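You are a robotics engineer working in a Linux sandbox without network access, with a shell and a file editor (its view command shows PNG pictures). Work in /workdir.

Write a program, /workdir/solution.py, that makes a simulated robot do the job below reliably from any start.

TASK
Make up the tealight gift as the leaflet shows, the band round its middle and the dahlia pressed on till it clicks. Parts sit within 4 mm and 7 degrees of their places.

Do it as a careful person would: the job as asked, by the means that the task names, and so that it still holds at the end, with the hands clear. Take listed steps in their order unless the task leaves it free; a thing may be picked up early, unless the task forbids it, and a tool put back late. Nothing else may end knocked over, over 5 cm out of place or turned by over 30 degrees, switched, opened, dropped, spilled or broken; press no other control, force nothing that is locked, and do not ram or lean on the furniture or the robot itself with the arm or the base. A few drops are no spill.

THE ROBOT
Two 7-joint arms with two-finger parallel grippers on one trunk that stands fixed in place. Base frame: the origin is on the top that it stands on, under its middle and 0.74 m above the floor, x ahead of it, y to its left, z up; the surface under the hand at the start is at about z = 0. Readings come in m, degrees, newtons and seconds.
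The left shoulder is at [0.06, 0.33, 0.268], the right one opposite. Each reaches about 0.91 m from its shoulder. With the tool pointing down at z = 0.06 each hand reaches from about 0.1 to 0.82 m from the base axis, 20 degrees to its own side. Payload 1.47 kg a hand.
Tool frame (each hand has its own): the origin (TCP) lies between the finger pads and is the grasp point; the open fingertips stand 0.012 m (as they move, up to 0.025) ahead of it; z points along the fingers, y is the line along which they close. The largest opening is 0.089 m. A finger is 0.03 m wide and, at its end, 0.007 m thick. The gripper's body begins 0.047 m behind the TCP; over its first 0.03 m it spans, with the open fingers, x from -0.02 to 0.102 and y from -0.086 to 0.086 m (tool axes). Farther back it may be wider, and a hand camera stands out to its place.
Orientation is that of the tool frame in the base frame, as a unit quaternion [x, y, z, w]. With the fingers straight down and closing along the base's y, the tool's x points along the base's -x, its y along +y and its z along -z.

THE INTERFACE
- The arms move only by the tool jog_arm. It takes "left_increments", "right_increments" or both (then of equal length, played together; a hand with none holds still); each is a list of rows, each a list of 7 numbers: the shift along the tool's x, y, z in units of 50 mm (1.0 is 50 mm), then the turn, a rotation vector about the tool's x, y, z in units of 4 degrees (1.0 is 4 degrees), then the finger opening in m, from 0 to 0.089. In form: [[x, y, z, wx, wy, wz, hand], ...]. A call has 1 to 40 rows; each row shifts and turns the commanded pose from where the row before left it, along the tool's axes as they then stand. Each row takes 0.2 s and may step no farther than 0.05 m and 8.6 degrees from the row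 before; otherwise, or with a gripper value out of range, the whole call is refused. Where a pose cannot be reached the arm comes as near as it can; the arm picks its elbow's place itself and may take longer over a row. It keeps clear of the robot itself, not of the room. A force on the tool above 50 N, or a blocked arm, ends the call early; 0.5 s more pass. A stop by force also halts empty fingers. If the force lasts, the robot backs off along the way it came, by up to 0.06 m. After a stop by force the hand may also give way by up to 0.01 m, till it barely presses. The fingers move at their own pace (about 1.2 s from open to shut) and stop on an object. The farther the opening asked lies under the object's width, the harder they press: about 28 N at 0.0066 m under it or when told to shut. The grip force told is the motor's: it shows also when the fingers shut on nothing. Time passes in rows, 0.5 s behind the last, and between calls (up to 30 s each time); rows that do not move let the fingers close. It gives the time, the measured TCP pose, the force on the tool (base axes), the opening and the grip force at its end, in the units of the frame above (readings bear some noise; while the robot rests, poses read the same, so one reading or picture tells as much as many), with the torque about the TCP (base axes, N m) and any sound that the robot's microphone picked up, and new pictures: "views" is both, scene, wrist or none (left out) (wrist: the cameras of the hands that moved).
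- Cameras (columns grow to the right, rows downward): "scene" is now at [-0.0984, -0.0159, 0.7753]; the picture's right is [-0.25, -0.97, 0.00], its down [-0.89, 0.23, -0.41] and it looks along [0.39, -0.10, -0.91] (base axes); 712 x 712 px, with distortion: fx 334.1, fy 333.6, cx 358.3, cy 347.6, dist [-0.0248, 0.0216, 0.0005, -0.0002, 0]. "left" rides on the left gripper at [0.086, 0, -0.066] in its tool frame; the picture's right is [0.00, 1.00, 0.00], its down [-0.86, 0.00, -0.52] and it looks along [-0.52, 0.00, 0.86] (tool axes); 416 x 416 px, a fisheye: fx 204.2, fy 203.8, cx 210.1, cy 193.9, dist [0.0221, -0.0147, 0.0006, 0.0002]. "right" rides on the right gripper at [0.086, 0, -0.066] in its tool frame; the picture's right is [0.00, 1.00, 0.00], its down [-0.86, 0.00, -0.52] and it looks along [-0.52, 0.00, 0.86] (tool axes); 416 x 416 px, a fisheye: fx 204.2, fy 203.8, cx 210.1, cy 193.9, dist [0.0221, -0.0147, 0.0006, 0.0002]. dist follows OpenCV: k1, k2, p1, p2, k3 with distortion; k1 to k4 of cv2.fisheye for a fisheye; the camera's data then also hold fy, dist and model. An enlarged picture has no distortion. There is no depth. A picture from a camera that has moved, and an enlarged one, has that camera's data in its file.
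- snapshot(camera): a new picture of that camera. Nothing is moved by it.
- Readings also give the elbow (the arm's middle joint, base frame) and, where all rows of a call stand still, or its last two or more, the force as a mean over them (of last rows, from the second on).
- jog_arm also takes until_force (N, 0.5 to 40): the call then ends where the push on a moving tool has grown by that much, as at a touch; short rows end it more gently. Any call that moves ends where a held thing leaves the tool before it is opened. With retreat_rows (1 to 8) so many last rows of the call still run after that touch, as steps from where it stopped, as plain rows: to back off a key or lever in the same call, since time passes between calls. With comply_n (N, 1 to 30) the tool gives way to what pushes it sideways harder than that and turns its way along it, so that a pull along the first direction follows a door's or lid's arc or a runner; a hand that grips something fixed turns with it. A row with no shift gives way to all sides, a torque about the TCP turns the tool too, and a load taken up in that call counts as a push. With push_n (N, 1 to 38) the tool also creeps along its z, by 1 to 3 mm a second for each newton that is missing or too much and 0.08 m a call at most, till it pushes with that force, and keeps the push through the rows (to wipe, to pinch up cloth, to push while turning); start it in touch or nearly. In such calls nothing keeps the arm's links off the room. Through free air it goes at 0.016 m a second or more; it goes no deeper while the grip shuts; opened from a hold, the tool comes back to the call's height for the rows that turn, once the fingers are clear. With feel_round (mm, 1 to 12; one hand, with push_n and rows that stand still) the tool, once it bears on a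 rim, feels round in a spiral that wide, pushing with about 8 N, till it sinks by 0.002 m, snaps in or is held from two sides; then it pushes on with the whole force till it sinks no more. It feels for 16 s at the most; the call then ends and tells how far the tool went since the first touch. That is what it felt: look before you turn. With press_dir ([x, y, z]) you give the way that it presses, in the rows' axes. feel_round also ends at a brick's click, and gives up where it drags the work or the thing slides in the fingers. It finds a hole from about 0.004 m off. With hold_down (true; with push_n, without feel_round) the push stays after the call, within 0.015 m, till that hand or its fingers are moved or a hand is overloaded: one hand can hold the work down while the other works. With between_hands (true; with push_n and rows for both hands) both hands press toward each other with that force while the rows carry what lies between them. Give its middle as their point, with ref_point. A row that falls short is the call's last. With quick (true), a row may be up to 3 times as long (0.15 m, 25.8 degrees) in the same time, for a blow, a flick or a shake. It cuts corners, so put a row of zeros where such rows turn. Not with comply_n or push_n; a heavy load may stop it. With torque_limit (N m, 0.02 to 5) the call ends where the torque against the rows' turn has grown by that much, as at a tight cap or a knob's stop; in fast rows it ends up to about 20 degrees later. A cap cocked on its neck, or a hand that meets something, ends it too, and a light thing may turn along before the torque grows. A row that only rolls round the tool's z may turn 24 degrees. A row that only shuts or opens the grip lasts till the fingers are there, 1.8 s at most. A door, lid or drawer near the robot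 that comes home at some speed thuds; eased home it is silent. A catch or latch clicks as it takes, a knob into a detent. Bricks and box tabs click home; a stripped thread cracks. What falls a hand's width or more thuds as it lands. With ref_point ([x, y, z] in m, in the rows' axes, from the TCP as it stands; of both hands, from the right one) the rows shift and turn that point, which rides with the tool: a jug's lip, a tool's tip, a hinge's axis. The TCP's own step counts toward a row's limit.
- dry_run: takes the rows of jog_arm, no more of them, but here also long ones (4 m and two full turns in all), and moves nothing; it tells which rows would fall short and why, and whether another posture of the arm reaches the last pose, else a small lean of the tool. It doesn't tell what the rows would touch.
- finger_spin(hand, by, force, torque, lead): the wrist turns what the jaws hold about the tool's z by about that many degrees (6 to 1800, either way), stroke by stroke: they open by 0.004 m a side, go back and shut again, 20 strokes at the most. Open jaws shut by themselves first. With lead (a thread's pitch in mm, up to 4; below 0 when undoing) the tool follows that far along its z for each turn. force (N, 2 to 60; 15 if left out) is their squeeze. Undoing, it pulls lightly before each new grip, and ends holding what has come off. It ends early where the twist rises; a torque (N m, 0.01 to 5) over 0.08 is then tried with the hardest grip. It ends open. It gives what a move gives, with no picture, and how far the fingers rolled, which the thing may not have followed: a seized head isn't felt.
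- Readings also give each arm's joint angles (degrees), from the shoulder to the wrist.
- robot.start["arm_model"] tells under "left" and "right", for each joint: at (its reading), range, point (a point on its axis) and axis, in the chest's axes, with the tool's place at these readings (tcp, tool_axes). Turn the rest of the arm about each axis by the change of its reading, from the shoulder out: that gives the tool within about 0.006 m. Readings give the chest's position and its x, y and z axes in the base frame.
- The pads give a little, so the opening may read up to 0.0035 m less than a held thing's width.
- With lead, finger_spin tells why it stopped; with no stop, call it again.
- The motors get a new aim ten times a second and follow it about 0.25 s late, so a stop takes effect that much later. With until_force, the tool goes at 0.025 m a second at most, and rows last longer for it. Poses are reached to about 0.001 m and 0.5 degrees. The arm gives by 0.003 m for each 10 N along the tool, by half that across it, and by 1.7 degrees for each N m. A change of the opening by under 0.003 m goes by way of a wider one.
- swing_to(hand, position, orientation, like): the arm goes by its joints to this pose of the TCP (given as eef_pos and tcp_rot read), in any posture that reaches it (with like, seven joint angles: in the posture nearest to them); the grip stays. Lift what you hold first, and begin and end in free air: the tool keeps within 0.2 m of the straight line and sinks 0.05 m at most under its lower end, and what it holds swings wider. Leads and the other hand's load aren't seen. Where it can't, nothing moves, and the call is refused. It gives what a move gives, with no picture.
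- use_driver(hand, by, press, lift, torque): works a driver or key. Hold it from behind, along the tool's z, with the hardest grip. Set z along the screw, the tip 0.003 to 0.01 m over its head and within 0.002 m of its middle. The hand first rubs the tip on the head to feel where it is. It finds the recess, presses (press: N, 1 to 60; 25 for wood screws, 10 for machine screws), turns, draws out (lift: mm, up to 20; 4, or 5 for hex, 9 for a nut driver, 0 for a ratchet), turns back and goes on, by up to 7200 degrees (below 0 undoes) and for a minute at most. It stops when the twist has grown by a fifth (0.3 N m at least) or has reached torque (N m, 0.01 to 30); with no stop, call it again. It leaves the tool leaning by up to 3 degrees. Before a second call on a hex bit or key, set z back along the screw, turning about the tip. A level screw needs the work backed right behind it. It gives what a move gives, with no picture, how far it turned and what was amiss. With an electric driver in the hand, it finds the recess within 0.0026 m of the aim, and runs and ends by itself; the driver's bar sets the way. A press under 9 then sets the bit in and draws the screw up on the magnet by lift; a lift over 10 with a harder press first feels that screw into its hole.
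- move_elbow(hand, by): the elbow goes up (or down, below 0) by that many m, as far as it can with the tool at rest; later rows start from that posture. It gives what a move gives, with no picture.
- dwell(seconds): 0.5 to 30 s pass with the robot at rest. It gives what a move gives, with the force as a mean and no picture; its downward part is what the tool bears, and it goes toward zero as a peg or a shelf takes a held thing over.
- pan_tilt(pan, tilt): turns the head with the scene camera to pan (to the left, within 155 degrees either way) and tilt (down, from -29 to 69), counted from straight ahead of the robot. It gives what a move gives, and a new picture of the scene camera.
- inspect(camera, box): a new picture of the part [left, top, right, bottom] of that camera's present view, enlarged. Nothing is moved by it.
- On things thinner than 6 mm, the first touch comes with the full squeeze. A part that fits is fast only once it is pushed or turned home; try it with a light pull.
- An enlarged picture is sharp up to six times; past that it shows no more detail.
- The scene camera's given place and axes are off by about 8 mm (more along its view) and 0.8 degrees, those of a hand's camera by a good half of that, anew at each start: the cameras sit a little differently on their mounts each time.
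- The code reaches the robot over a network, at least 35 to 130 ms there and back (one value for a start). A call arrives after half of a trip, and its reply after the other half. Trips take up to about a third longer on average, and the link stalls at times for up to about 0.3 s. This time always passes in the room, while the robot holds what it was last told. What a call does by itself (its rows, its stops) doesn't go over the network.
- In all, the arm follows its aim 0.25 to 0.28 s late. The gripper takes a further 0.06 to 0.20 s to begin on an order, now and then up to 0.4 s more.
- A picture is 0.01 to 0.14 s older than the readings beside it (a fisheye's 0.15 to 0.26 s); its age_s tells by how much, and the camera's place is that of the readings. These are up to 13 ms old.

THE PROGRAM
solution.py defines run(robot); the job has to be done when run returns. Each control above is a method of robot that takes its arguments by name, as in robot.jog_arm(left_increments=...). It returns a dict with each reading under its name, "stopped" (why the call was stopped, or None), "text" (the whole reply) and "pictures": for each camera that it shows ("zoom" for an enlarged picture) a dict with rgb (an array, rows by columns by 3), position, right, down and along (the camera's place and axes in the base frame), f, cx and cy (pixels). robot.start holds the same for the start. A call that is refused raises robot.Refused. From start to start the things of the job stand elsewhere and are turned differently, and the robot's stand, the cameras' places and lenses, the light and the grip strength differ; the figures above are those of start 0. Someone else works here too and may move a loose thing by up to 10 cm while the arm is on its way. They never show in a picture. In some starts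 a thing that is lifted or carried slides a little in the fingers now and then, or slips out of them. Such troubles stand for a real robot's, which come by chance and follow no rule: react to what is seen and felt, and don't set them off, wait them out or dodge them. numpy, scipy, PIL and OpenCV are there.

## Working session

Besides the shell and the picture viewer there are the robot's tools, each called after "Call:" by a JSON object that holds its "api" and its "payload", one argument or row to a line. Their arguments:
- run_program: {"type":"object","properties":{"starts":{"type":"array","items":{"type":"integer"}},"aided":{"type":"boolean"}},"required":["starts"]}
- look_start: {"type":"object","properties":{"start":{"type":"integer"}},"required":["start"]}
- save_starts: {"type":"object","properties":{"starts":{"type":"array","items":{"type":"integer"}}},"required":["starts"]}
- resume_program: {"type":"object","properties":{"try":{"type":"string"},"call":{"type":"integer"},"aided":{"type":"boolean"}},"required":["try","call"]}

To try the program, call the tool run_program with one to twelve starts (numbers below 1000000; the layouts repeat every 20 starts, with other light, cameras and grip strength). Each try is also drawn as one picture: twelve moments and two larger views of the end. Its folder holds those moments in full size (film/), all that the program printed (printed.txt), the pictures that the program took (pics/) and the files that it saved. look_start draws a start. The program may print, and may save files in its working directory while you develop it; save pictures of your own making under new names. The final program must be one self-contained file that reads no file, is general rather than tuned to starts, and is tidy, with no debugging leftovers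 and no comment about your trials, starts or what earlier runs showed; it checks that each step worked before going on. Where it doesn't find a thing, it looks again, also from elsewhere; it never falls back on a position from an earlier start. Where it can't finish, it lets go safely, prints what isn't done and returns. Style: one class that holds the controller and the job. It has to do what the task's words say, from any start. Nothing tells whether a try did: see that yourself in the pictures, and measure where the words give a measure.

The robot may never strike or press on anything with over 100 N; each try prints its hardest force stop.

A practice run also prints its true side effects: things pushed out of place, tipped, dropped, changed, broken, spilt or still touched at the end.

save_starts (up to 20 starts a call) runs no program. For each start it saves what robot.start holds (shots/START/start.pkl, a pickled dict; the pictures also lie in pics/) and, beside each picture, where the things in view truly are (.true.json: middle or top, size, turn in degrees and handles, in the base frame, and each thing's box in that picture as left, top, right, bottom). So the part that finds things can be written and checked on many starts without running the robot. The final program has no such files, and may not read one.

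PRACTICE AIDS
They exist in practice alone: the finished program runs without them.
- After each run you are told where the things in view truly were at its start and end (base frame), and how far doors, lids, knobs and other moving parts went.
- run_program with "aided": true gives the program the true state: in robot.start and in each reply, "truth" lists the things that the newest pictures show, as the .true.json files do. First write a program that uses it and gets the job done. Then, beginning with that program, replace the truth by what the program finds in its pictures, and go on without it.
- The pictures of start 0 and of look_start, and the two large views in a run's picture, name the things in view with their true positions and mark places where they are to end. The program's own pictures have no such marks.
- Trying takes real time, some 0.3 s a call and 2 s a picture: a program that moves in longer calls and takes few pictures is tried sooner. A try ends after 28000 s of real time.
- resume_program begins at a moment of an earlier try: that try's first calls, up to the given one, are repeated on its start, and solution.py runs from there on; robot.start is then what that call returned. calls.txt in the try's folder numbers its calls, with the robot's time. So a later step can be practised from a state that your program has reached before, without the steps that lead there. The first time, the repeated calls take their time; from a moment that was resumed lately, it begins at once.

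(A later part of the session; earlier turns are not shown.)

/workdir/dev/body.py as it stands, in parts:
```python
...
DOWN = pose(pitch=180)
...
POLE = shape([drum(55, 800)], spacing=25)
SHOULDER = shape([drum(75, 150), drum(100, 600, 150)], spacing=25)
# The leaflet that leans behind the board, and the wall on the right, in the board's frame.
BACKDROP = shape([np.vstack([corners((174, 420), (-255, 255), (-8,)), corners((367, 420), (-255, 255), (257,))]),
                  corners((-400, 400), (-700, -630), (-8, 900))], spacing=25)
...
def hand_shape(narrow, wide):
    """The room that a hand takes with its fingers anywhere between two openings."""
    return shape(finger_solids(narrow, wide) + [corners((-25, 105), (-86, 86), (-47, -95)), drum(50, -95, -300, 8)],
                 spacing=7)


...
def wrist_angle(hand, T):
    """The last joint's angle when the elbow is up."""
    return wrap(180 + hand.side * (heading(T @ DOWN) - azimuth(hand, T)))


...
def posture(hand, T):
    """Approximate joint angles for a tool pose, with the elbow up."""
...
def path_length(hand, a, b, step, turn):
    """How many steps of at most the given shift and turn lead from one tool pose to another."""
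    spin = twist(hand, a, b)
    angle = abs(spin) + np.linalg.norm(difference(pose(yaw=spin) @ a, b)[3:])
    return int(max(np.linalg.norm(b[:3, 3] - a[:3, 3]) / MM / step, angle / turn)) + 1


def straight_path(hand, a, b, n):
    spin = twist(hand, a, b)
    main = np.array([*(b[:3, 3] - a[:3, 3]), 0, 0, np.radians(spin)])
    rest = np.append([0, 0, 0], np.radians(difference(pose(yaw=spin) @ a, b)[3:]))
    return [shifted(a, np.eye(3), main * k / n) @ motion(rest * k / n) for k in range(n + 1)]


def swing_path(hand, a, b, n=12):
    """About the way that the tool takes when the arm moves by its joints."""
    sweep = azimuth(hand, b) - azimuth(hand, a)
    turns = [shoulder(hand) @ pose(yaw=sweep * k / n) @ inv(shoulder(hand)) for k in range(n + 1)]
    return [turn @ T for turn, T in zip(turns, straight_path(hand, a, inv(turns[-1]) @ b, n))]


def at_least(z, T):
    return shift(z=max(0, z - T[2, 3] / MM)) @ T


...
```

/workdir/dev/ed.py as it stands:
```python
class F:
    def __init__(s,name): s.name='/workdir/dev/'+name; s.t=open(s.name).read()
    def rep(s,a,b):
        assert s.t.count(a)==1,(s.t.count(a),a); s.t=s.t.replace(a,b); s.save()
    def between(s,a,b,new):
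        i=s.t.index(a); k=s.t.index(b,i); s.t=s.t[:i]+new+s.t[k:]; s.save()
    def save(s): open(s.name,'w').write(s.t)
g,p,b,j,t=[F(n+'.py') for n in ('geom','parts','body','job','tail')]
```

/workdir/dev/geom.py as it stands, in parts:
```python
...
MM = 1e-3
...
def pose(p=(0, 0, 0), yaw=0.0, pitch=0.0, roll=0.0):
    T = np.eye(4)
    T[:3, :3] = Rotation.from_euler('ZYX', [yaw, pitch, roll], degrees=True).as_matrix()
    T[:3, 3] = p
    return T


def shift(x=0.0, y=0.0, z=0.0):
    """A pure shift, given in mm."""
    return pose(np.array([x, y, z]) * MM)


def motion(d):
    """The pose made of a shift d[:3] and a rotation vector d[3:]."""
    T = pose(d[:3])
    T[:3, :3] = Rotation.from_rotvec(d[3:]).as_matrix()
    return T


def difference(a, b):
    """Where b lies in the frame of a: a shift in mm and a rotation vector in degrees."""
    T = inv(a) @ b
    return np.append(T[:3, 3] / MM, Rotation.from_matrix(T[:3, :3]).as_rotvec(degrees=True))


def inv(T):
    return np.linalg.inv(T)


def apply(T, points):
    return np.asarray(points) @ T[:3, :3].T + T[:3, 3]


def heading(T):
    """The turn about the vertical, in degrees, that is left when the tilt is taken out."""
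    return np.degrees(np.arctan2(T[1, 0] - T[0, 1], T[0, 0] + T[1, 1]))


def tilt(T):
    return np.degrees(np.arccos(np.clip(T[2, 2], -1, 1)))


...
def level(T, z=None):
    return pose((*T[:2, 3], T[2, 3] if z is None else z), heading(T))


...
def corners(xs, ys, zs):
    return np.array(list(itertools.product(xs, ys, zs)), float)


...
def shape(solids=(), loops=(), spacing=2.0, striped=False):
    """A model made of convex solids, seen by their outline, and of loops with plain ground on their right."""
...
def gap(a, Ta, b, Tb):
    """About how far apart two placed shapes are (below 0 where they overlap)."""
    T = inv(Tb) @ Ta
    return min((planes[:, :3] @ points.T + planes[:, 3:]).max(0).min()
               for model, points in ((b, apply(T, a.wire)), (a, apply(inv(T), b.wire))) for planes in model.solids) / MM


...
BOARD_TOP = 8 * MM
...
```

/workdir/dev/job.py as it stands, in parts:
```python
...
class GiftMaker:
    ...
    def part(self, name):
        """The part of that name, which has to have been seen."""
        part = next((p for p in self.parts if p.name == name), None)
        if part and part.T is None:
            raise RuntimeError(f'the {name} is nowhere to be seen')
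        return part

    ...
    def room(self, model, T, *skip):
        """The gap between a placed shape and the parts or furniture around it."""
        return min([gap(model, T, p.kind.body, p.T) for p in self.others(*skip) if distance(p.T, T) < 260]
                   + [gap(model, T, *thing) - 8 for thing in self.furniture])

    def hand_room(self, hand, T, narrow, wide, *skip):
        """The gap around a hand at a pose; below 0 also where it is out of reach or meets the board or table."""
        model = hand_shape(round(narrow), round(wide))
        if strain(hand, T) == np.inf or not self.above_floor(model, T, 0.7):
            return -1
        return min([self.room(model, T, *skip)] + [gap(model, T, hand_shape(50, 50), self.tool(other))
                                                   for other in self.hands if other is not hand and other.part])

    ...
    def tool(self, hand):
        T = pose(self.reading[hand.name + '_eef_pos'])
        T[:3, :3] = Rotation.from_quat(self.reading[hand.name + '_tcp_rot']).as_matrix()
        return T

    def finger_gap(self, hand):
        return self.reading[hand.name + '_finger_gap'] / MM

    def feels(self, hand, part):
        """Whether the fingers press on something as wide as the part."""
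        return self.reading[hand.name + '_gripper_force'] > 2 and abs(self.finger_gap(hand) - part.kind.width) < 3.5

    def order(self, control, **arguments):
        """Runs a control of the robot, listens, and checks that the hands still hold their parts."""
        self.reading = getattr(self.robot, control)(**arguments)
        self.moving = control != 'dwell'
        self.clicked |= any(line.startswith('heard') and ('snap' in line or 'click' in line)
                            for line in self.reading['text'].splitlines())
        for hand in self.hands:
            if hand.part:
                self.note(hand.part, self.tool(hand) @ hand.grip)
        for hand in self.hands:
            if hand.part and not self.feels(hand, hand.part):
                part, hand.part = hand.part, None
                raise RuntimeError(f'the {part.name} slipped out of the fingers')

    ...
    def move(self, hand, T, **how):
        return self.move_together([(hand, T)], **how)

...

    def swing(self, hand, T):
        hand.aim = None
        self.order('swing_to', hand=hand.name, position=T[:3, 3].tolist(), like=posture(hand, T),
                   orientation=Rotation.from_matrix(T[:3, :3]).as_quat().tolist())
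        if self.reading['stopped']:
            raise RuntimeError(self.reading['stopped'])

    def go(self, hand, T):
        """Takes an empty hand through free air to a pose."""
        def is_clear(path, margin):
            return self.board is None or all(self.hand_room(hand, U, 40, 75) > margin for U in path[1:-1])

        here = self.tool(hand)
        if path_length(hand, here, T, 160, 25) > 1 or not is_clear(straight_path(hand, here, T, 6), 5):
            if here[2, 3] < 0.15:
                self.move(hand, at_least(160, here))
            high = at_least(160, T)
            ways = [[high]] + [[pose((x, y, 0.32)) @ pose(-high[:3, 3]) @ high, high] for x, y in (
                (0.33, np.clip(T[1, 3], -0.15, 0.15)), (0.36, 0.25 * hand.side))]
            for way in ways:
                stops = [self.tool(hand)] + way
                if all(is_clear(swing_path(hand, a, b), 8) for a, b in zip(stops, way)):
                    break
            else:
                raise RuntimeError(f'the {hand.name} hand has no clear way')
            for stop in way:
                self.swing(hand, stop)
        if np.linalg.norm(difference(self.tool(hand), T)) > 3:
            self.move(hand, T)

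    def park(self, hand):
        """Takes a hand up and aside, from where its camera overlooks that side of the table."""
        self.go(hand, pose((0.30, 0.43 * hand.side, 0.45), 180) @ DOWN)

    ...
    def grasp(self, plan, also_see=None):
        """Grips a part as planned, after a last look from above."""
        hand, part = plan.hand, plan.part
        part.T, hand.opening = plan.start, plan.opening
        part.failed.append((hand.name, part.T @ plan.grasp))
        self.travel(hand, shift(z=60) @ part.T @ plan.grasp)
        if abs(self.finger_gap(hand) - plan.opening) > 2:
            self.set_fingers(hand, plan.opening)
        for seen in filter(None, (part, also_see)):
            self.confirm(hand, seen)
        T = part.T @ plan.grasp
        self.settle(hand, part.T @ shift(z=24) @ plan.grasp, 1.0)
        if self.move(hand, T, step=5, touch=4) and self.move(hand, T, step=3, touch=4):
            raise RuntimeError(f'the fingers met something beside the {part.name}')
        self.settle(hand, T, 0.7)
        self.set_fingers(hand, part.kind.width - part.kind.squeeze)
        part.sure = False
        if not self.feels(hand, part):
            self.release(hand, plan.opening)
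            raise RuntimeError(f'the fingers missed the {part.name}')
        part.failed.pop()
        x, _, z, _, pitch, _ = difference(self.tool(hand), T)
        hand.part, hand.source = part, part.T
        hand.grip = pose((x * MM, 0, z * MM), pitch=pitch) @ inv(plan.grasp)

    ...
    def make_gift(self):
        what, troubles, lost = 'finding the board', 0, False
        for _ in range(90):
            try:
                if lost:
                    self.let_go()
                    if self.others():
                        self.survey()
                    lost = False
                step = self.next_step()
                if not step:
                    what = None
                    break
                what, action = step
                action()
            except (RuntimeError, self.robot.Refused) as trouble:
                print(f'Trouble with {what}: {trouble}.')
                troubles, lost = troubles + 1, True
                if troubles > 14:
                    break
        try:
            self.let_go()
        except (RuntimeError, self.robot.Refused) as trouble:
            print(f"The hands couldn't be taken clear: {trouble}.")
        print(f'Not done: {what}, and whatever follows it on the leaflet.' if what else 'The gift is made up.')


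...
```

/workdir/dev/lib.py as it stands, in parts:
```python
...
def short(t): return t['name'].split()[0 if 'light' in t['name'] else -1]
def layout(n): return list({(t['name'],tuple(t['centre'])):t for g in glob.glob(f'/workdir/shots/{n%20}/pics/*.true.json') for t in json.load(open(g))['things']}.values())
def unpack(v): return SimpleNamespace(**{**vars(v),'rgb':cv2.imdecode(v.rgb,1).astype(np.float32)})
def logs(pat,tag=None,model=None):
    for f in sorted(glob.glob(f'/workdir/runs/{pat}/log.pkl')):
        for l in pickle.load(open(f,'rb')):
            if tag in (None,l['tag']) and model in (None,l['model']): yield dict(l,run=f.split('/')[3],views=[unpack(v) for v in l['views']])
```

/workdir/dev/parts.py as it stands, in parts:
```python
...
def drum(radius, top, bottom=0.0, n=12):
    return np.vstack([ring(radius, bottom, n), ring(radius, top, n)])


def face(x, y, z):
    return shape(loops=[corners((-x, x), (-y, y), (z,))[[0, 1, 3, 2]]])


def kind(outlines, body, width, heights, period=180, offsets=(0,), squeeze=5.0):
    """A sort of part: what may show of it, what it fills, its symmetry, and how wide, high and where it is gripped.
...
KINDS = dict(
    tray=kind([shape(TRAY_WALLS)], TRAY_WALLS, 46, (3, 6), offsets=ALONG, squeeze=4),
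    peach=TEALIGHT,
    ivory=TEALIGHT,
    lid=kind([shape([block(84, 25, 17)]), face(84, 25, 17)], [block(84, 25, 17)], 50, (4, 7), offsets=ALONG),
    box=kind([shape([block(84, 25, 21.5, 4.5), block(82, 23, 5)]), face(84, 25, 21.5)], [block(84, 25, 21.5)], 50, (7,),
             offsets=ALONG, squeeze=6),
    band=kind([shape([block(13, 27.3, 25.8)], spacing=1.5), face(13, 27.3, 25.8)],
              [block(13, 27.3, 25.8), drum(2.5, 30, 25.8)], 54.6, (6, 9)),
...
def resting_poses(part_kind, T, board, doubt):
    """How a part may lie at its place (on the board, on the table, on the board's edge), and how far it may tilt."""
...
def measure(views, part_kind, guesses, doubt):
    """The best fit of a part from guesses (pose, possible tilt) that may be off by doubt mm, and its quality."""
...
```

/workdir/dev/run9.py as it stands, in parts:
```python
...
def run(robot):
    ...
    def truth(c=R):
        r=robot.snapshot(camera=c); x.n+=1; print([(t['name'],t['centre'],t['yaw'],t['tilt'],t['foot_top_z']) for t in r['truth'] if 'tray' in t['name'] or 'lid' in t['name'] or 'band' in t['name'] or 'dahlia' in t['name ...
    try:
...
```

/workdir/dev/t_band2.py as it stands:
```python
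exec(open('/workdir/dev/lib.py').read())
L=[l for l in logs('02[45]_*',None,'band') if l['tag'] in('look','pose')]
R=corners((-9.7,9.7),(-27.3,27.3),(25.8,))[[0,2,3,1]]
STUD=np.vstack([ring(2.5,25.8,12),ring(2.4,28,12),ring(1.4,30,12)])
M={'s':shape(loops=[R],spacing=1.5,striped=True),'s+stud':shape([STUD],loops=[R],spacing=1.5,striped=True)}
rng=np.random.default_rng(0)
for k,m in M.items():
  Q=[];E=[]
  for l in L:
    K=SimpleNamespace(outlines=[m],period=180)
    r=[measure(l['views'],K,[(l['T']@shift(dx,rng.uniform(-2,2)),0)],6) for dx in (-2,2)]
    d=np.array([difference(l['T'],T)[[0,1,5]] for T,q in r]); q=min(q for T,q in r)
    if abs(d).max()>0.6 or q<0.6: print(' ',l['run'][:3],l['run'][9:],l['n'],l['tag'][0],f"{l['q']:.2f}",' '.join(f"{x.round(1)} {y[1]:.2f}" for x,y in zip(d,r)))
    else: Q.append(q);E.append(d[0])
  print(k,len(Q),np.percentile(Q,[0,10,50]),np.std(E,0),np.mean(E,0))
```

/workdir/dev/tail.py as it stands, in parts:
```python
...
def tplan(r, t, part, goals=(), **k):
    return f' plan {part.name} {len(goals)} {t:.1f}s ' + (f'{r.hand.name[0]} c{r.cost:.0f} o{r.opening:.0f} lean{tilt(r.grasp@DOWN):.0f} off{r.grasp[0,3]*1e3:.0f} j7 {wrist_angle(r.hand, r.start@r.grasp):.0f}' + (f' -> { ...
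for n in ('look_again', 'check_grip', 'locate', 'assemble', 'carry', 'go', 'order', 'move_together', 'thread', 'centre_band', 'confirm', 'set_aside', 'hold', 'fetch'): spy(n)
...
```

```bash
cd /workdir; sed -i 's/\[\[0,2,3,1\]\]/[[0,1,3,2]]/' dev/t_band2.py; python3 dev/t_band2.py | tail -50; cat > dev/t_face.py <<'E'
exec(open('/workdir/dev/lib.py').read())
for name,z in (('lid',17),('box',21.5)):
  L=[l for l in logs('025_start[23][02397]',None,name) if l['tag'] in('look','pose')][::2]
  C=corners((-84,84),(-25,25),(z,))
  for k,m in dict(sil=KINDS[name].outline,inside=shape(loops=[C[[0,1,3,2]]]),outside=shape(loops=[C[[0,2,3,1]]])).items():
    K=SimpleNamespace(outlines=[m],period=180)
    r=[measure(l['views'],K,[(l['T']@shift(1,1),0)],4) for l in L]
    d=np.array([difference(l['T'],T)[[0,1,5]] for l,(T,q) in zip(L,r)])
    print(name,k,len(L),np.percentile([q for T,q in r],[0,10,50,90]),np.percentile(abs(d),[50,90,100],axis=0).T.round(1).tolist())
E
python3 dev/t_face.py
```

```text
  024 20 249 p 1.00 [ 3.4  0.  -0.1] 0.49 [ 3.4  0.  -0.1] 0.49
  025 20 272 p 0.99 [3.4 0.  0. ] 0.49 [3.4 0.  0. ] 0.49
  025 20 372 p 0.56 [-3.5 -0.  -0. ] 1.00 [-3.5 -0.  -0. ] 1.00
  025 20 420 p 0.65 [ 3.3 -0.  -0.1] 1.00 [ 3.3 -0.  -0.1] 1.00
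  025 20 442 l 0.75 [-3.5 -0.  -0. ] 0.99 [-3.5 -0.  -0. ] 0.99
  025 20 469 l 0.75 [-3.5 -0.  -0.1] 0.99 [-3.5 -0.  -0.1] 0.99
  025 20 522 p 0.63 [ 3.4 -0.   0. ] 1.00 [ 3.4 -0.   0. ] 1.00
  025 20 545 l 0.68 [-3.5  0.  -0. ] 0.99 [-3.5  0.  -0. ] 0.99
  025 20 571 p 0.63 [ 3.4 -0.   0. ] 1.00 [ 3.4 -0.   0. ] 1.00
  025 20 623 p 0.67 [-1.5  0.  -0. ] 1.00 [-1.5  0.  -0. ] 1.00
  025 29 375 p 0.67 [ 3.5  0.  -0. ] 1.00 [ 3.5  0.  -0. ] 1.00
  025 37 279 p 0.82 [ 1.9 -1.6 -0.1] 0.52 [ 1.9 -1.6 -0.1] 0.52
  025 37 282 l 0.98 [-1.9  1.3  0. ] 0.48 [ 1.9 -1.5  0. ] 0.45
  025 37 299 p 0.99 [ 1.9 -1.4 -0.1] 0.50 [-1.8  1.5  0.1] 0.50
  025 37 304 l 1.00 [-2.   1.4  0. ] 0.50 [-2.   1.4  0. ] 0.50
  025 37 322 p 0.88 [ 1.9  4.9 -0. ] 0.43 [-1.7  5.  -0. ] 0.41
  025 37 328 l 0.98 [ 1.7  7.3 -0.1] 0.46 [ 1.7 -4.6 -0.1] 0.48
  025 37 346 p 0.10 [-3.3  2.1 -0.1] 0.42 [6.7 2.1 0.4] 0.39
  025 37 349 p 0.22 [-3.3 -5.8 -0.1] 0.35 [-3.3 -5.8 -0.1] 0.35
  025 37 361 p 1.00 [-3.5  0.  -0. ] 0.51 [-3.5  0.  -0. ] 0.51
s 47 [0.9  0.98 1.  ] [0.16 0.05 0.07] [ 0.06 -0.01  0.01]
  024 20 249 p 1.00 [ 3.4  0.  -0.1] 0.45 [ 3.4  0.  -0.1] 0.45
  025 20 272 p 0.99 [3.4 0.  0. ] 0.46 [3.4 0.  0. ] 0.46
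  025 20 372 p 0.56 [-3.5 -0.  -0. ] 0.98 [-3.5 -0.  -0. ] 0.98
  025 20 420 p 0.65 [ 3.3  0.  -0.1] 0.99 [ 3.3 -0.  -0.1] 0.99
  025 20 442 l 0.75 [-3.5 -0.  -0. ] 0.98 [-3.5 -0.  -0. ] 0.98
  025 20 469 l 0.75 [-3.5 -0.  -0.1] 0.99 [-3.5 -0.  -0.1] 0.99
  025 20 522 p 0.63 [3.4 0.  0. ] 1.00 [3.4 0.  0. ] 1.00
  025 20 545 l 0.68 [-3.5  0.  -0. ] 0.98 [-3.5  0.  -0. ] 0.98
  025 20 571 p 0.63 [3.4 0.  0. ] 1.00 [3.4 0.  0. ] 1.00
  025 20 623 p 0.67 [-1.5  0.  -0. ] 1.00 [-1.5  0.  -0. ] 1.00
  025 29 375 p 0.67 [ 3.5  0.  -0. ] 1.00 [ 3.5  0.  -0. ] 1.00
  025 37 279 p 0.82 [ 1.9 -1.6 -0.1] 0.41 [ 1.9 -1.6 -0.1] 0.41
  025 37 282 l 0.98 [-1.9  1.3  0. ] 0.38 [ 1.9 -1.5  0. ] 0.36
  025 37 299 p 0.99 [ 1.9  1.5 -0.1] 0.40 [-1.8  1.5  0.1] 0.40
  025 37 304 l 1.00 [-2.   1.4  0. ] 0.37 [-2.   1.4  0. ] 0.37
  025 37 322 p 0.88 [-1.7 -4.3  0. ] 0.27 [-1.7 -4.3  0. ] 0.27
  025 37 328 l 0.98 [ 1.7 -4.7 -0.1] 0.44 [ 1.7 -4.7 -0.1] 0.44
  025 37 346 p 0.10 [-3.3  2.1 -0. ] 0.41 [6.7 2.1 0.4] 0.33
  025 37 349 p 0.22 [-3.3 -5.8 -0.1] 0.33 [-3.3 -5.8 -0.1] 0.33
  025 37 361 p 1.00 [-3.5  0.  -0. ] 0.49 [-3.5  0.  -0. ] 0.49
s+stud 47 [0.9  0.96 0.99] [0.16 0.03 0.07] [ 0.06 -0.01  0.  ]
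lid sil 10 [0.42 0.62 0.88 0.94] [[0.0, 0.0, 0.1], [0.0, 0.0, 0.0], [0.0, 0.0, 0.0]]
lid inside 10 [0.54 0.66 0.72 0.75] [[0.0, 0.1, 0.3], [0.0, 0.0, 0.0], [0.0, 0.0, 0.1]]
lid outside 10 [0.65 0.8  0.89 0.94] [[0.0, 0.1, 0.3], [0.0, 0.0, 0.0], [0.0, 0.0, 0.0]]
box sil 28 [0.44 0.51 0.88 0.94] [[0.0, 0.0, 0.1], [0.0, 0.0, 1.0], [0.0, 0.0, 1.0]]
box inside 28 [0.37 0.43 0.7  0.77] [[0.2, 0.5, 0.8], [0.0, 0.0, 0.1], [0.0, 0.1, 0.2]]
box outside 28 [0.45 0.51 0.69 0.91] [[0.2, 4.3, 4.8], [0.0, 0.1, 0.5], [0.0, 0.2, 0.5]]
```

```bash
cd /workdir; cat > /tmp/e2.py <<'E'
exec(open('/workdir/dev/ed.py').read())
p.rep('''def face(x, y, z):
    return shape(loops=[corners((-x, x), (-y, y), (z,))[[0, 1, 3, 2]]])''','''def face(x, y, z, **how):
    """A level rectangle whose edges are sought from within."""
    return shape(loops=[corners((-x, x), (-y, y), (z,))[[0, 1, 3, 2]]], **how)''')
p.rep("face(13, 27.3, 25.8)],","face(9.7, 27.3, 25.8, striped=True)],")
b.rep("drum(100, 600, 150)]","drum(120, 600, 150)]")
j.rep('''    def feels(self, hand, part):
        """Whether the fingers press on something as wide as the part."""
        return self.reading[hand.name + '_gripper_force'] > 2 and abs(self.finger_gap(hand) - part.kind.width) < 3.5

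''','')
j.rep("if hand.part and not self.feels(hand, hand.part):","if hand.part and self.finger_gap(hand) < hand.opening + 1.2:")
j.rep("if not self.feels(hand, part):","if self.reading[hand.name + '_gripper_force'] < 2 or abs(self.finger_gap(hand) - part.kind.width) > 3.5:")
j.between("    def go(self, hand, T):","    def park(",'''    def gate(self, hand, T):
        """The pose in free air, over T or else nearer to the middle of the table, by which a hand comes and goes."""
        high = at_least(160, T)
        inward = np.array([0.36 - T[0, 3], -T[1, 3], 0])
        gates = [pose(share * inward) @ high for share in (0, 0.15, 0.3, 0.5)]
        return next((U for U in gates if self.board is None or self.hand_room(hand, U, 40, 75) > 8), high)

    def go(self, hand, T):
        """Takes an empty hand through free air to a pose."""
        def is_clear(path, margin):
            return self.board is None or all(self.hand_room(hand, U, 40, 75) > margin for U in path[1:-1])

        here = self.tool(hand)
        if path_length(hand, here, T, 160, 25) > 1 or not is_clear(straight_path(hand, here, T, 6), 5):
            if here[2, 3] < 0.12 or (here[2, 3] < 0.15 and hand.aim is not None):
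                self.move(hand, self.gate(hand, here))
            gate = self.gate(hand, T)
            for x, y, z in (gate[:3, 3], (0.33, np.clip(T[1, 3], -0.15, 0.15), 0.32), (0.36, 0.25 * hand.side, 0.32)):
                way = [self.tool(hand), pose((x, y, z) - gate[:3, 3]) @ gate, gate][:2 + (z != gate[2, 3])]
                if all(is_clear(swing_path(hand, a, b), 8) for a, b in zip(way, way[1:])) and all(
                        self.swing(hand, stop) for stop in way[1:]):
                    break
            else:
                raise RuntimeError(f'the {hand.name} hand has no clear way')
        if np.linalg.norm(difference(self.tool(hand), T)) > 3:
            self.move(hand, T)

''')
j.between("    def swing(self, hand, T):","    def gate(",'''    def swing(self, hand, T):
        """Moves an arm by its joints; tells whether the robot found a way."""
        hand.aim = None
        try:
            self.order('swing_to', hand=hand.name, position=T[:3, 3].tolist(), like=posture(hand, T),
                       orientation=Rotation.from_matrix(T[:3, :3]).as_quat().tolist())
        except self.robot.Refused:
            return False
        if self.reading['stopped']:
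            raise RuntimeError(self.reading['stopped'])
        return True

''')
E
python3 /tmp/e2.py; cat > dev/sim.py <<'E'
"""offline logic harness: python3 dev/sim.py first last [jitter] [-v]"""
import sys,glob,json,time
for f in ('geom','parts','body','job'): exec(open(f'/workdir/dev/{f}.py').read())
np.set_printoptions(precision=1,suppress=True,linewidth=170)
def sh(T): return f'{T[:3,3]*1e3} y{heading(T):.0f} t{tilt(T):.0f}'
def short(t): return t['name'].split()[0 if 'light' in t['name'] else -1]
def layout(n): return list({(t['name'],tuple(t['centre'])):t for g in glob.glob(f'/workdir/shots/{n%20}/pics/*.true.json') for t in json.load(open(g))['things']}.values())
V='-v' in sys.argv
class Fake:
    class Refused(Exception): pass
    def __init__(s):
        s.T={h:pose((0.3,0.43*k,0.45),180)@DOWN for h,k in (('left',1),('right',-1))}; s.gap={h:0.08 for h in s.T}; s.n=0; s.start=s.read()
    def read(s):
        s.n+=1; r=dict(text='',stopped=None)
        for h,T in s.T.items(): r.update({h+'_eef_pos':T[:3,3].tolist(),h+'_tcp_rot':Rotation.from_matrix(T[:3,:3]).as_quat(),h+'_finger_gap':s.gap[h],h+'_gripper_force':10})
        return r
    def jog_arm(s,until_force=None,**k):
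        for key,rows in k.items():
            h=key.split('_')[0]
            for r in rows: s.T[h]=s.T[h]@motion(np.array(r[:6])*np.repeat([0.05,np.radians(4)],3))
            s.gap[h]=r[6]
            for w,q in ((46,4),(37.6,5),(50,5),(50,6),(54.6,5),(39.8,5)):
                if abs(r[6]*1e3-(w-q))<1e-6: s.gap[h]=w*MM
        return s.read()
    def swing_to(s,hand,position,orientation,like):
        s.T[hand]=pose(position); s.T[hand][:3,:3]=Rotation.from_quat(orientation).as_matrix(); return s.read()
    def dwell(s,seconds): return s.read()
class Sim(GiftMaker):
    def setup(s,n,rng,jit):
        L=layout(n); B=[t for t in L if short(t)=='board'][0]
        s.board=pose((*B['centre'][:2],BOARD_TOP),B['yaw']+90); s.furniture[3:]=[(BACKDROP,s.board)]; s.scene_error=np.eye(4)
        s.true={}; s.asides=0; s.maxcost=0; s.rng=rng
        for t in L:
            p=next((p for p in s.parts if p.name==short(t) and p.T is None),None)
            if not p: continue
            T=pose((*t['centre'][:2],BOARD_TOP),t['yaw']); roll=0
            if t['tilt']>60: roll=90; T=shift(z=-8)@T
            elif t['tilt']>2: T=resting_poses(p.kind,T,s.board,10)[-2][0]
            elif t['foot_top_z'][0]<0.002: T=shift(z=-8)@T
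            p.T=T; s.true[id(p)]=(T,roll)
        for p in list(rng.permutation(s.parts))[:jit]:
            for _ in range(100):
                a=rng.uniform(0,7); d=rng.uniform(40,100); T=shift(d*np.cos(a),d*np.sin(a))@level(p.T,BOARD_TOP)@pose(yaw=rng.uniform(-20,20))
                if (abs(difference(s.board,T)[:2])<(150,375)).all() and s.room(p.kind.body,T,p)>8: p.T=T; s.true[id(p)]=(T,0); break
        for p in s.parts: p.T=shift(*rng.normal(0,3,2))@level(p.T,BOARD_TOP)
    def survey(s): pass
    def photo_of(s,*a): return None
    def showing(s,*a): return None
    def check_grip(s,h): pass
    def look_again(s,view,part,doubt=6): part.sure=True; return True
    def lower(s,hand,goal,*a):
        s.move(hand,goal@inv(hand.grip)); s.clicked=hand.part.name=='dahlia'; return 0
    def set_aside(s,part):
        s.asides+=1; r=super().set_aside(part); return r
    def locate(s,part,plan):
        global find_pose,band_roll
        T,roll=s.true.pop(id(part),(part.T,part.roll))
        find_pose=lambda *a:(T,1); band_roll=lambda *a:roll
        try: return super().locate(part,plan)
        except RuntimeError: s.true[id(part)]=(T,roll); raise
    def plan(s,part,goals=(),**k):
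        t=time.time(); r=super().plan(part,goals,**k)
        if r: s.maxcost=max(s.maxcost,r.cost)
        if V: print(f'  plan {part.name} {sh(part.T)} {len(goals)} {time.time()-t:.1f}s '+(f'{r.hand.name[0]} c{r.cost:.0f} o{r.opening:.0f} lean{tilt(r.grasp@DOWN):.0f} off{r.grasp[0,3]*1e3:.0f} j7 {wrist_angle(r.hand, r.start@r.grasp):.0f}'+(f' -> {sh(r.goal)}' if goals else '') if r else 'NONE'))
        return r
    def next_step(s):
        r=super().next_step()
        if V: print('STEP',r and r[0])
        return r
import io,contextlib
args=[int(a) for a in sys.argv[1:] if a[0]!='-']
for n in range(args[0],args[1]+1):
    G=Sim(Fake()); G.setup(n,np.random.default_rng(n),args[2] if len(args)>2 else 0); t=time.time(); o=io.StringIO()
    with contextlib.redirect_stdout(sys.stdout if V else o): G.make_gift()
    L=o.getvalue().splitlines()
    if L!=['The gift is made up.'] or '-q' not in sys.argv: print(n,f'{time.time()-t:.0f}s calls',G.robot.n,'asides',G.asides,'maxcost',round(G.maxcost),'' if L==['The gift is made up.'] else list(dict.fromkeys(L)),flush=True)
E
(python3 dev/sim.py 0 9 > /tmp/a.txt 2>&1 &  python3 dev/sim.py 10 19 > /tmp/b.txt 2>&1; wait); cat /tmp/a.txt /tmp/b.txt
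```

```text
Still running in the background as job /tmp/bash_jobs.1000/18a4aa6cda90 (pid 4867).
```

```bash
cat /tmp/a.txt /tmp/b.txt
```

```text
0 5s calls 164 asides 0 maxcost 89 
1 4s calls 157 asides 0 maxcost 65 
2 5s calls 177 asides 1 maxcost 62 
3 4s calls 163 asides 0 maxcost 83 
4 6s calls 191 asides 2 maxcost 85 
5 4s calls 163 asides 0 maxcost 71 
6 5s calls 177 asides 1 maxcost 74 
7 5s calls 181 asides 1 maxcost 102 
8 158s calls 681 asides 32 maxcost 103 ["Trouble with the peach tealights: the peach can't be moved from where it lies.", 'Not done: the peach tealights, and whatever follows it on the leaflet.']
9 5s calls 183 asides 2 maxcost 60 
10 448s calls 1337 asides 89 maxcost 10 ['Not done: the tray, and whatever follows it on the leaflet.']
11 68s calls 104 asides 15 maxcost 121 ["Trouble with the peach tealights: the peach can't be moved from where it lies.", 'Not done: the peach tealights, and whatever follows it on the leaflet.']
12 3s calls 161 asides 0 maxcost 66 
13 4s calls 184 asides 2 maxcost 60 
14 4s calls 161 asides 0 maxcost 80 
15 8s calls 207 asides 3 maxcost 125 
16 10s calls 101 asides 1 maxcost 36 ["Trouble with the band: the band can't be reached.", 'Not done: the band, and whatever follows it on the leaflet.']
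17 8s calls 185 asides 2 maxcost 122 
```

```bash
kill -- -$(cat /tmp/bash_jobs.1000/18a4aa6cda90/pid); cd /workdir; for n in 8 10 11 16 18; do echo "== $n"; timeout 25 python3 -u dev/sim.py $n $n -v | awk '/NONE/{c++} c>0{k++} {L[NR]=$0} k==7{for(i=NR-8;i<=NR;i++)print L[i]; exit}' | cut -c1-140; done
```

```text
== 8
  plan peach [218. 142.   8.] y82 t0 2 0.1s r c13 o56 lean0 off-0 j7 -56 -> [370. -60.  10.] y-90 t0
STEP the peach tealights
  plan peach [193.  269.8   8. ] y-156 t0 2 0.2s NONE
  plan peach [193.  269.8   8. ] y-156 t0 0 0.7s r c57 o56 lean20 off-2 j7 98
  plan peach [195.  268.    6.1] y-156 t19 64 3.5s NONE
Trouble with the peach tealights: the peach can't be moved from where it lies.
STEP the peach tealights
  plan peach [195.  268.    6.1] y-156 t19 2 0.2s NONE
  plan peach [195.  268.    6.1] y-156 t19 0 3.3s NONE
== 10
STEP the tray
STEP the tray
  plan tray [451.6  67.4   8. ] y-91 t0 2 2.5s NONE
  plan tray [451.6  67.4   8. ] y-91 t0 0 2.3s NONE
  plan peach [375.6 102.9   8. ] y-32 t0 0 0.1s l c10 o56 lean0 off-0 j7 4
  plan peach [379. 102.   8.] y-32 t0 64 0.4s l c2 o56 lean0 off-0 j7 34 -> [331. 130.   8.] y180 t0
STEP the tray
  plan tray [451.6  67.4   8. ] y-91 t0 2 2.0s NONE
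  plan tray [451.6  67.4   8. ] y-91 t0 0 2.2s NONE
== 11
  plan peach [361. 138.   8.] y-81 t0 2 0.0s l c3 o56 lean0 off-0 j7 -63 -> [329.  60.  10.] y89 t0
STEP the peach tealights
  plan peach [197.4 309.5   8. ] y101 t0 2 0.2s NONE
  plan peach [197.4 309.5   8. ] y101 t0 0 1.2s r c99 o56 lean20 off-2 j7 97
  plan peach [196. 307.   8.] y101 t0 2 0.2s NONE
  plan peach [196. 307.   8.] y101 t0 64 2.2s NONE
Trouble with the peach tealights: the peach can't be moved from where it lies.
STEP the peach tealights
  plan peach [196. 307.   8.] y101 t0 2 0.2s NONE
== 16
  plan ivory [340. 112.   8.] y3 t0 2 0.1s r c8 o56 lean0 off-0 j7 -35 -> [ 370.3 -140.    10. ] y-89 t0
STEP the ivory tealights
  plan ivory [150.5 184.4   8. ] y101 t0 2 0.1s NONE
  plan ivory [150.5 184.4   8. ] y101 t0 0 0.5s r c32 o56 lean10 off-1 j7 114
  plan ivory [151. 190.   8.] y101 t0 2 0.1s NONE
  plan ivory [151. 190.   8.] y101 t0 64 0.7s r c30 o56 lean10 off-1 j7 114 -> [232.9 115.9   8. ] y136 t0
STEP the ivory tealights
  plan ivory [232.9 115.9   8. ] y136 t0 2 0.1s r c8 o56 lean0 off-0 j7 -22 -> [ 369.7 -100.    10. ] y-89 t0
  plan ivory [232.9 115.9   8. ] y136 t0 2 0.1s r c8 o56 lean0 off-0 j7 -22 -> [ 369.7 -100.    10. ] y-89 t0
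== 18
STEP the tray
STEP the tray
  plan tray [ 191.9 -279.3    8. ] y101 t0 2 0.7s NONE
  plan tray [ 191.9 -279.3    8. ] y101 t0 0 0.8s NONE
  plan band [ 269.2 -293.8    8. ] y-153 t0 0 0.1s r c35 o73 lean20 off-1 j7 -17
  plan band [ 272. -297.    8.] y-153 t0 64 0.2s r c36 o73 lean20 off-1 j7 -18 -> [ 307. -210.    8.] y-135 t0
STEP the tray
  plan tray [ 191.9 -279.3    8. ] y101 t0 2 0.7s NONE
  plan tray [ 191.9 -279.3    8. ] y101 t0 0 0.6s NONETraceback (most recent call last):
  File "/workdir/dev/sim.py", line 74, in <module>
    with contextlib.redirect_stdout(sys.stdout if V else o): G.make_gift()
                                                             ~~~~~~~~~~~^^
  File "<string>", line 790, in make_gift
  File "<string>", line 749, in <lambda>
  File "<string>", line 611, in add_tealight
  File "<string>", line 550, in fetch
  File "/workdir/dev/sim.py", line 64, in plan
    if V: print(f'  plan {part.name} {sh(part.T)} {len(goals)} {time.time()-t:.1f}s '+(f'{r.hand.name[0]} c{r.cost:.0f} o{r.opening:.0f} lean{tilt(r.grasp@DOWN):.0f} off{r.grasp[0,3]*1e3:.0f} j7 {wrist_angle(r.hand, r.start@r.grasp):.0f}'+(f' -> {sh(r.goal)}' if goals else '') if r else 'NONE'))
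          ~~~~~^^^^^^^^^^^^^^^^^^^^^^^^^^^^^^^^^^^^^^^^^^^^^^^^^^^^^^^^^^^^^^^^^^^^^^^^^^^^^^^^^^^^^^^^^^^^^^^^^^^^^^^^^^^^^^^^^^^^^^^^^^^^^^^^^^^^^^^^^^^^^^^^^^^^^^^^^^^^^^^^^^^^^^^^^^^^^^^^^^^^^^^^^^^^^^^^^^^^^^^^^^^^^^^^^^^^^^^^^^^^^^^^^^^^^^^^^^^^^^^^^^^^^^^^^^^^^^^^^^^^^^^^^^^^^^^^^^^^^^^^^
BrokenPipeError: [Errno 32] Broken pipe
Traceback (most recent call last):
  File "/workdir/dev/sim.py", line 74, in <module>
    with contextlib.redirect_stdout(sys.stdout if V else o): G.make_gift()
                                                             ~~~~~~~~~~~^^
  File "<string>", line 790, in make_gift
  File "<string>", line 591, in place_tray
  File "<string>", line 550, in fetch
  File "/workdir/dev/sim.py", line 64, in plan
    if V: print(f'  plan {part.name} {sh(part.T)} {len(goals)} {time.time()-t:.1f}s '+(f'{r.hand.name[0]} c{r.cost:.0f} o{r.opening:.0f} lean{tilt(r.grasp@DOWN):.0f} off{r.grasp[0,3]*1e3:.0f} j7 {wrist_angle(r.hand, r.start@r.grasp):.0f}'+(f' -> {sh(r.goal)}' if goals else '') if r else 'NONE'))
          ~~~~~^^^^^^^^^^^^^^^^^^^^^^^^^^^^^^^^^^^^^^^^^^^^^^^^^^^^^^^^^^^^^^^^^^^^^^^^^^^^^^^^^^^^^^^^^^^^^^^^^^^^^^^^^^^^^^^^^^^^^^^^^^^^^^^^^^^^^^^^^^^^^^^^^^^^^^^^^^^^^^^^^^^^^^^^^^^^^^^^^^^^^^^^^^^^^^^^^^^^^^^^^^^^^^^^^^^^^^^^^^^^^^^^^^^^^^^^^^^^^^^^^^^^^^^^^^^^^^^^^^^^^^^^^^^^^^^^^^^^^^^^^
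BrokenPipeError: [Errno 32] Broken pipe
Traceback (most recent call last):
  File "/workdir/dev/sim.py", line 74, in <module>
    with contextlib.redirect_stdout(sys.stdout if V else o): G.make_gift()
                                                             ~~~~~~~~~~~^^
  File "<string>", line 790, in make_gift
  File "<string>", line 749, in <lambda>
  File "<string>", line 611, in add_tealight
  File "<string>", line 547, in fetch
  File "/workdir/dev/sim.py", line 64, in plan
    if V: print(f'  plan {part.name} {sh(part.T)} {len(goals)} {time.time()-t:.1f}s '+(f'{r.hand.name[0]} c{r.cost:.0f} o{r.opening:.0f} lean{tilt(r.grasp@DOWN):.0f} off{r.grasp[0,3]*1e3:.0f} j7 {wrist_angle(r.hand, r.start@r.grasp):.0f}'+(f' -> {sh(r.goal)}' if goals else '') if r else 'NONE'))
          ~~~~~^^^^^^^^^^^^^^^^^^^^^^^^^^^^^^^^^^^^^^^^^^^^^^^^^^^^^^^^^^^^^^^^^^^^^^^^^^^^^^^^^^^^^^^^^^^^^^^^^^^^^^^^^^^^^^^^^^^^^^^^^^^^^^^^^^^^^^^^^^^^^^^^^^^^^^^^^^^^^^^^^^^^^^^^^^^^^^^^^^^^^^^^^^^^^^^^^^^^^^^^^^^^^^^^^^^^^^^^^^^^^^^^^^^^^^^^^^^^^^^^^^^^^^^^^^^^^^^^^^^^^^^^^^^^^^^^^^^^^^^^^
BrokenPipeError: [Errno 32] Broken pipe
Traceback (most recent call last):
  File "/workdir/dev/sim.py", line 74, in <module>
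    with contextlib.redirect_stdout(sys.stdout if V else o): G.make_gift()
                                                             ~~~~~~~~~~~^^
  File "<string>", line 785, in make_gift
  File "/workdir/dev/sim.py", line 68, in next_step
    if V: print('STEP',r and r[0])
          ~~~~~^^^^^^^^^^^^^^^^^^^
BrokenPipeError: [Errno 32] Broken pipe
Traceback (most recent call last):
  File "/workdir/dev/sim.py", line 74, in <module>
    with contextlib.redirect_stdout(sys.stdout if V else o): G.make_gift()
                                                             ~~~~~~~~~~~^^
  File "<string>", line 790, in make_gift
  File "<string>", line 591, in place_tray
  File "<string>", line 550, in fetch
  File "/workdir/dev/sim.py", line 64, in plan
    if V: print(f'  plan {part.name} {sh(part.T)} {len(goals)} {time.time()-t:.1f}s '+(f'{r.hand.name[0]} c{r.cost:.0f} o{r.opening:.0f} lean{tilt(r.grasp@DOWN):.0f} off{r.grasp[0,3]*1e3:.0f} j7 {wrist_angle(r.hand, r.start@r.grasp):.0f}'+(f' -> {sh(r.goal)}' if goals else '') if r else 'NONE'))
          ~~~~~^^^^^^^^^^^^^^^^^^^^^^^^^^^^^^^^^^^^^^^^^^^^^^^^^^^^^^^^^^^^^^^^^^^^^^^^^^^^^^^^^^^^^^^^^^^^^^^^^^^^^^^^^^^^^^^^^^^^^^^^^^^^^^^^^^^^^^^^^^^^^^^^^^^^^^^^^^^^^^^^^^^^^^^^^^^^^^^^^^^^^^^^^^^^^^^^^^^^^^^^^^^^^^^^^^^^^^^^^^^^^^^^^^^^^^^^^^^^^^^^^^^^^^^^^^^^^^^^^^^^^^^^^^^^^^^^^^^^^^^^^
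BrokenPipeError: [Errno 32] Broken pipe
```

```bash
cd /workdir; cat > dev/t_dry3.py <<'E'
exec(open('/workdir/dev/lib.py').read()); exec(open('/workdir/dev/body.py').read())
from scipy.optimize import differential_evolution
D=pickle.load(open('/workdir/runs/026_start14/dry.pkl','rb'))
hs=hand_shape(50,50)
S=[]
for h,T,t in D:
    s=1 if h=='left' else -1
    own=T[1,3]*s>0
    why=0 if t.startswith('every') else 1 if 'other arm' in t else 2
    k=np.sign(T[1,3])
    S.append((own,why,np.diag([1,k,1,1])@T))
for own in (True,False):
    print('own' if own else 'other')
    P=np.vstack([apply(T,hs.wire) for o,w,T in S if o==own and w==0]); r=np.hypot(P[:,0]-.06,P[:,1]-.33)*1e3
    print([(z,round(r[(P[:,2]*1e3>=z)&(P[:,2]*1e3<z+40)].min())) for z in range(0,480,40)])
# capsule fit for the other side: tool-frame spheres against a vertical/leaning capsule
def feats(T,tp): return apply(T,tp)
X=[(w,T) for o,w,T in S if not o and w<2]; y=np.array([w for w,T in X]); Ts=np.array([T for w,T in X])
def seg(P,a,b):
    t=np.clip(((P-a)@(b-a))/((b-a)@(b-a)),0,1); return np.linalg.norm(P-a-t[...,None]*(b-a),axis=-1)
def clear(x):
    tp=np.array([[x[0],0,x[1]],[0,x[2],-70],[0,-x[2],-70],[0,0,-150],[0,0,-247]])*MM; rad=np.array([x[3],x[4],x[4],x[5],x[6]])
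    P=(np.einsum('nij,kj->nki',Ts[:,:3,:3],tp)+Ts[:,None,:3,3])*1e3
    d=np.minimum(seg(P,np.array([60,330,0.]),np.array([60,330,268.]))-x[7],seg(P,np.array([60,330,268.]),np.array([x[8],x[9],540.]))-x[10])
    return (d-rad).min(1)
def loss(x): return np.log1p(np.exp(np.clip((2*y-1)*clear(x)/4,-30,8))).sum()
r=differential_evolution(loss,[(50,130),(-130,-40),(20,90),(10,90),(10,90),(20,110),(20,130),(70,70.1),(-150,200),(200,450),(20,160)],seed=0,maxiter=150,tol=1e-3)
c=clear(r.x); print(r.x.round(),r.fun,'false ok',np.sort(c[(y==1)&(c>0)]).round(),'false bad',np.sort(c[(y==0)&(c<0)]).round())
E
python3 dev/t_dry3.py; python3 - <<'E'
exec(open('/workdir/dev/lib.py').read())
print([(lambda L:(round((L['leaflet']['centre'][0]-L['board']['centre'][0])*1e3),round((L['leaflet']['centre'][1]-L['board']['centre'][1])*1e3),L['leaflet']['yaw'],L['board']['yaw']))({short(t):t for t in layout(n)}) for n in range(20)])
E
```

```text
own
[(0, 127), (40, 70), (80, 52), (120, 71), (160, 62), (200, 48), (240, 29), (280, 29), (320, 65), (360, 60), (400, 55), (440, 51)]
other
[(0, 87), (40, 77), (80, 22), (120, 21), (160, 21), (200, 30), (240, 33), (280, 51), (320, 78), (360, 79), (400, 78), (440, 67)]
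[ 109. -116.   44.   10.   41.   44.   49.   70.   43.  200.   94.] 112.3587082318725 false ok [ 0.  0.  0.  2.  4.  4.  6.  7.  8.  9. 12. 14. 15. 15. 17. 18. 19. 20.] false bad [-25. -24. -24. -16. -15. -11. -10. -10.  -9.  -9.  -7.  -7.  -5.  -5.  -5.  -4.  -4.  -4.  -3.  -2.  -0.]
[(273, 0, -90.0, -90.0), (287, 12, -91.0, -91.0), (279, -14, -90.0, -90.0), (281, -23, -91.0, -89.0), (273, 0, -90.0, -90.0), (286, -5, -90.0, -89.0), (281, -11, -90.0, -89.0), (292, -33, -90.0, -93.0), (273, 0, -90.0, -90.0), (275, 31, -90.0, -90.0), (273, 0, -90.0, -90.0), (293, -29, -91.0, -91.0), (284, 1, -90.0, -89.0), (275, -22, -90.0, -90.0), (278, -36, -88.0, -90.0), (273, 0, -90.0, -90.0), (280, -17, -90.0, -89.0), (273, 0, -90.0, -90.0), (287, -50, -90.0, -90.0), (278, -1, -90.0, -90.0)]
```

```bash
cd /workdir; ls runs/025_start33/film | head -20; ls shots/11/pics
```

```text
00_0s.png
01_19s.png
02_55s.png
03_78s.png
04_114s.png
05_143s.png
06_199s.png
07_247s.png
08_339s.png
09_422s.png
10_549s.png
11_591s.png
000_left.json
000_left.png
000_left.true.json
000_right.json
000_right.png
000_right.true.json
000_scene.json
000_scene.png
000_scene.true.json
```

View /workdir/runs/025_start33/film.png

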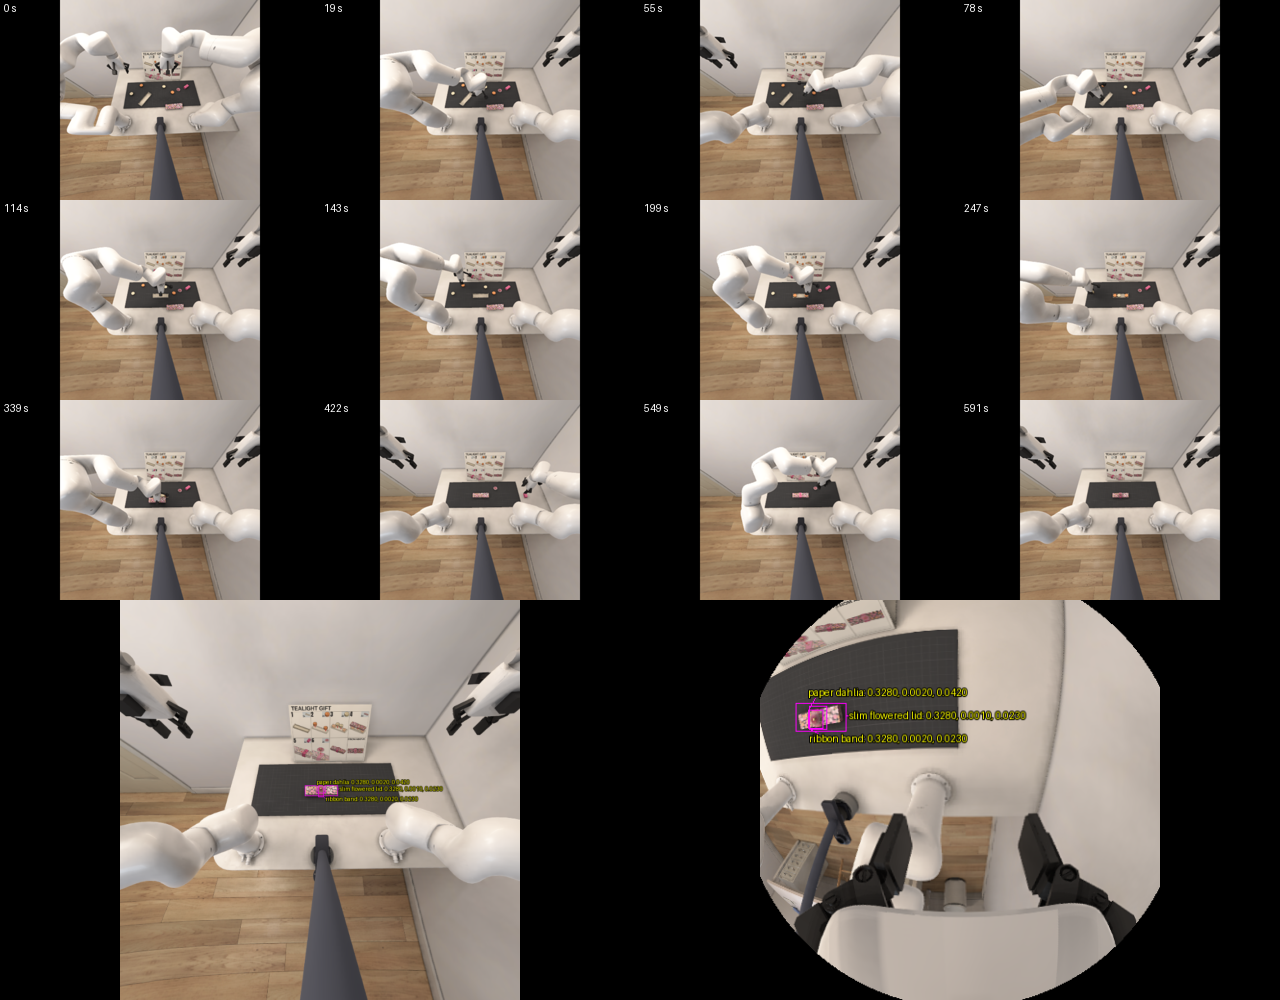

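```bash
cd /workdir; python3 - <<'E'
from PIL import Image
a=Image.open('runs/025_start33/film/11_591s.png'); print(a.size)
b=Image.open('shots/11/pics/000_scene.png'); c=Image.open('runs/025_start33/film/09_422s.png')
W=Image.new('RGB',(1500,600))
s=a.size[0]/712
W.paste(a.crop([int(v*s) for v in (0,60,200,300)]).resize((500,600),Image.LANCZOS),(0,0))
W.paste(b.crop((130,100,430,400)).resize((500,500),Image.LANCZOS),(500,0))
W.paste(c.crop([int(v*s) for v in (480,200,680,400)]).resize((500,500),Image.LANCZOS),(1000,0))
W.save('pics/m.png')
E
```

```text
(640, 400)
```

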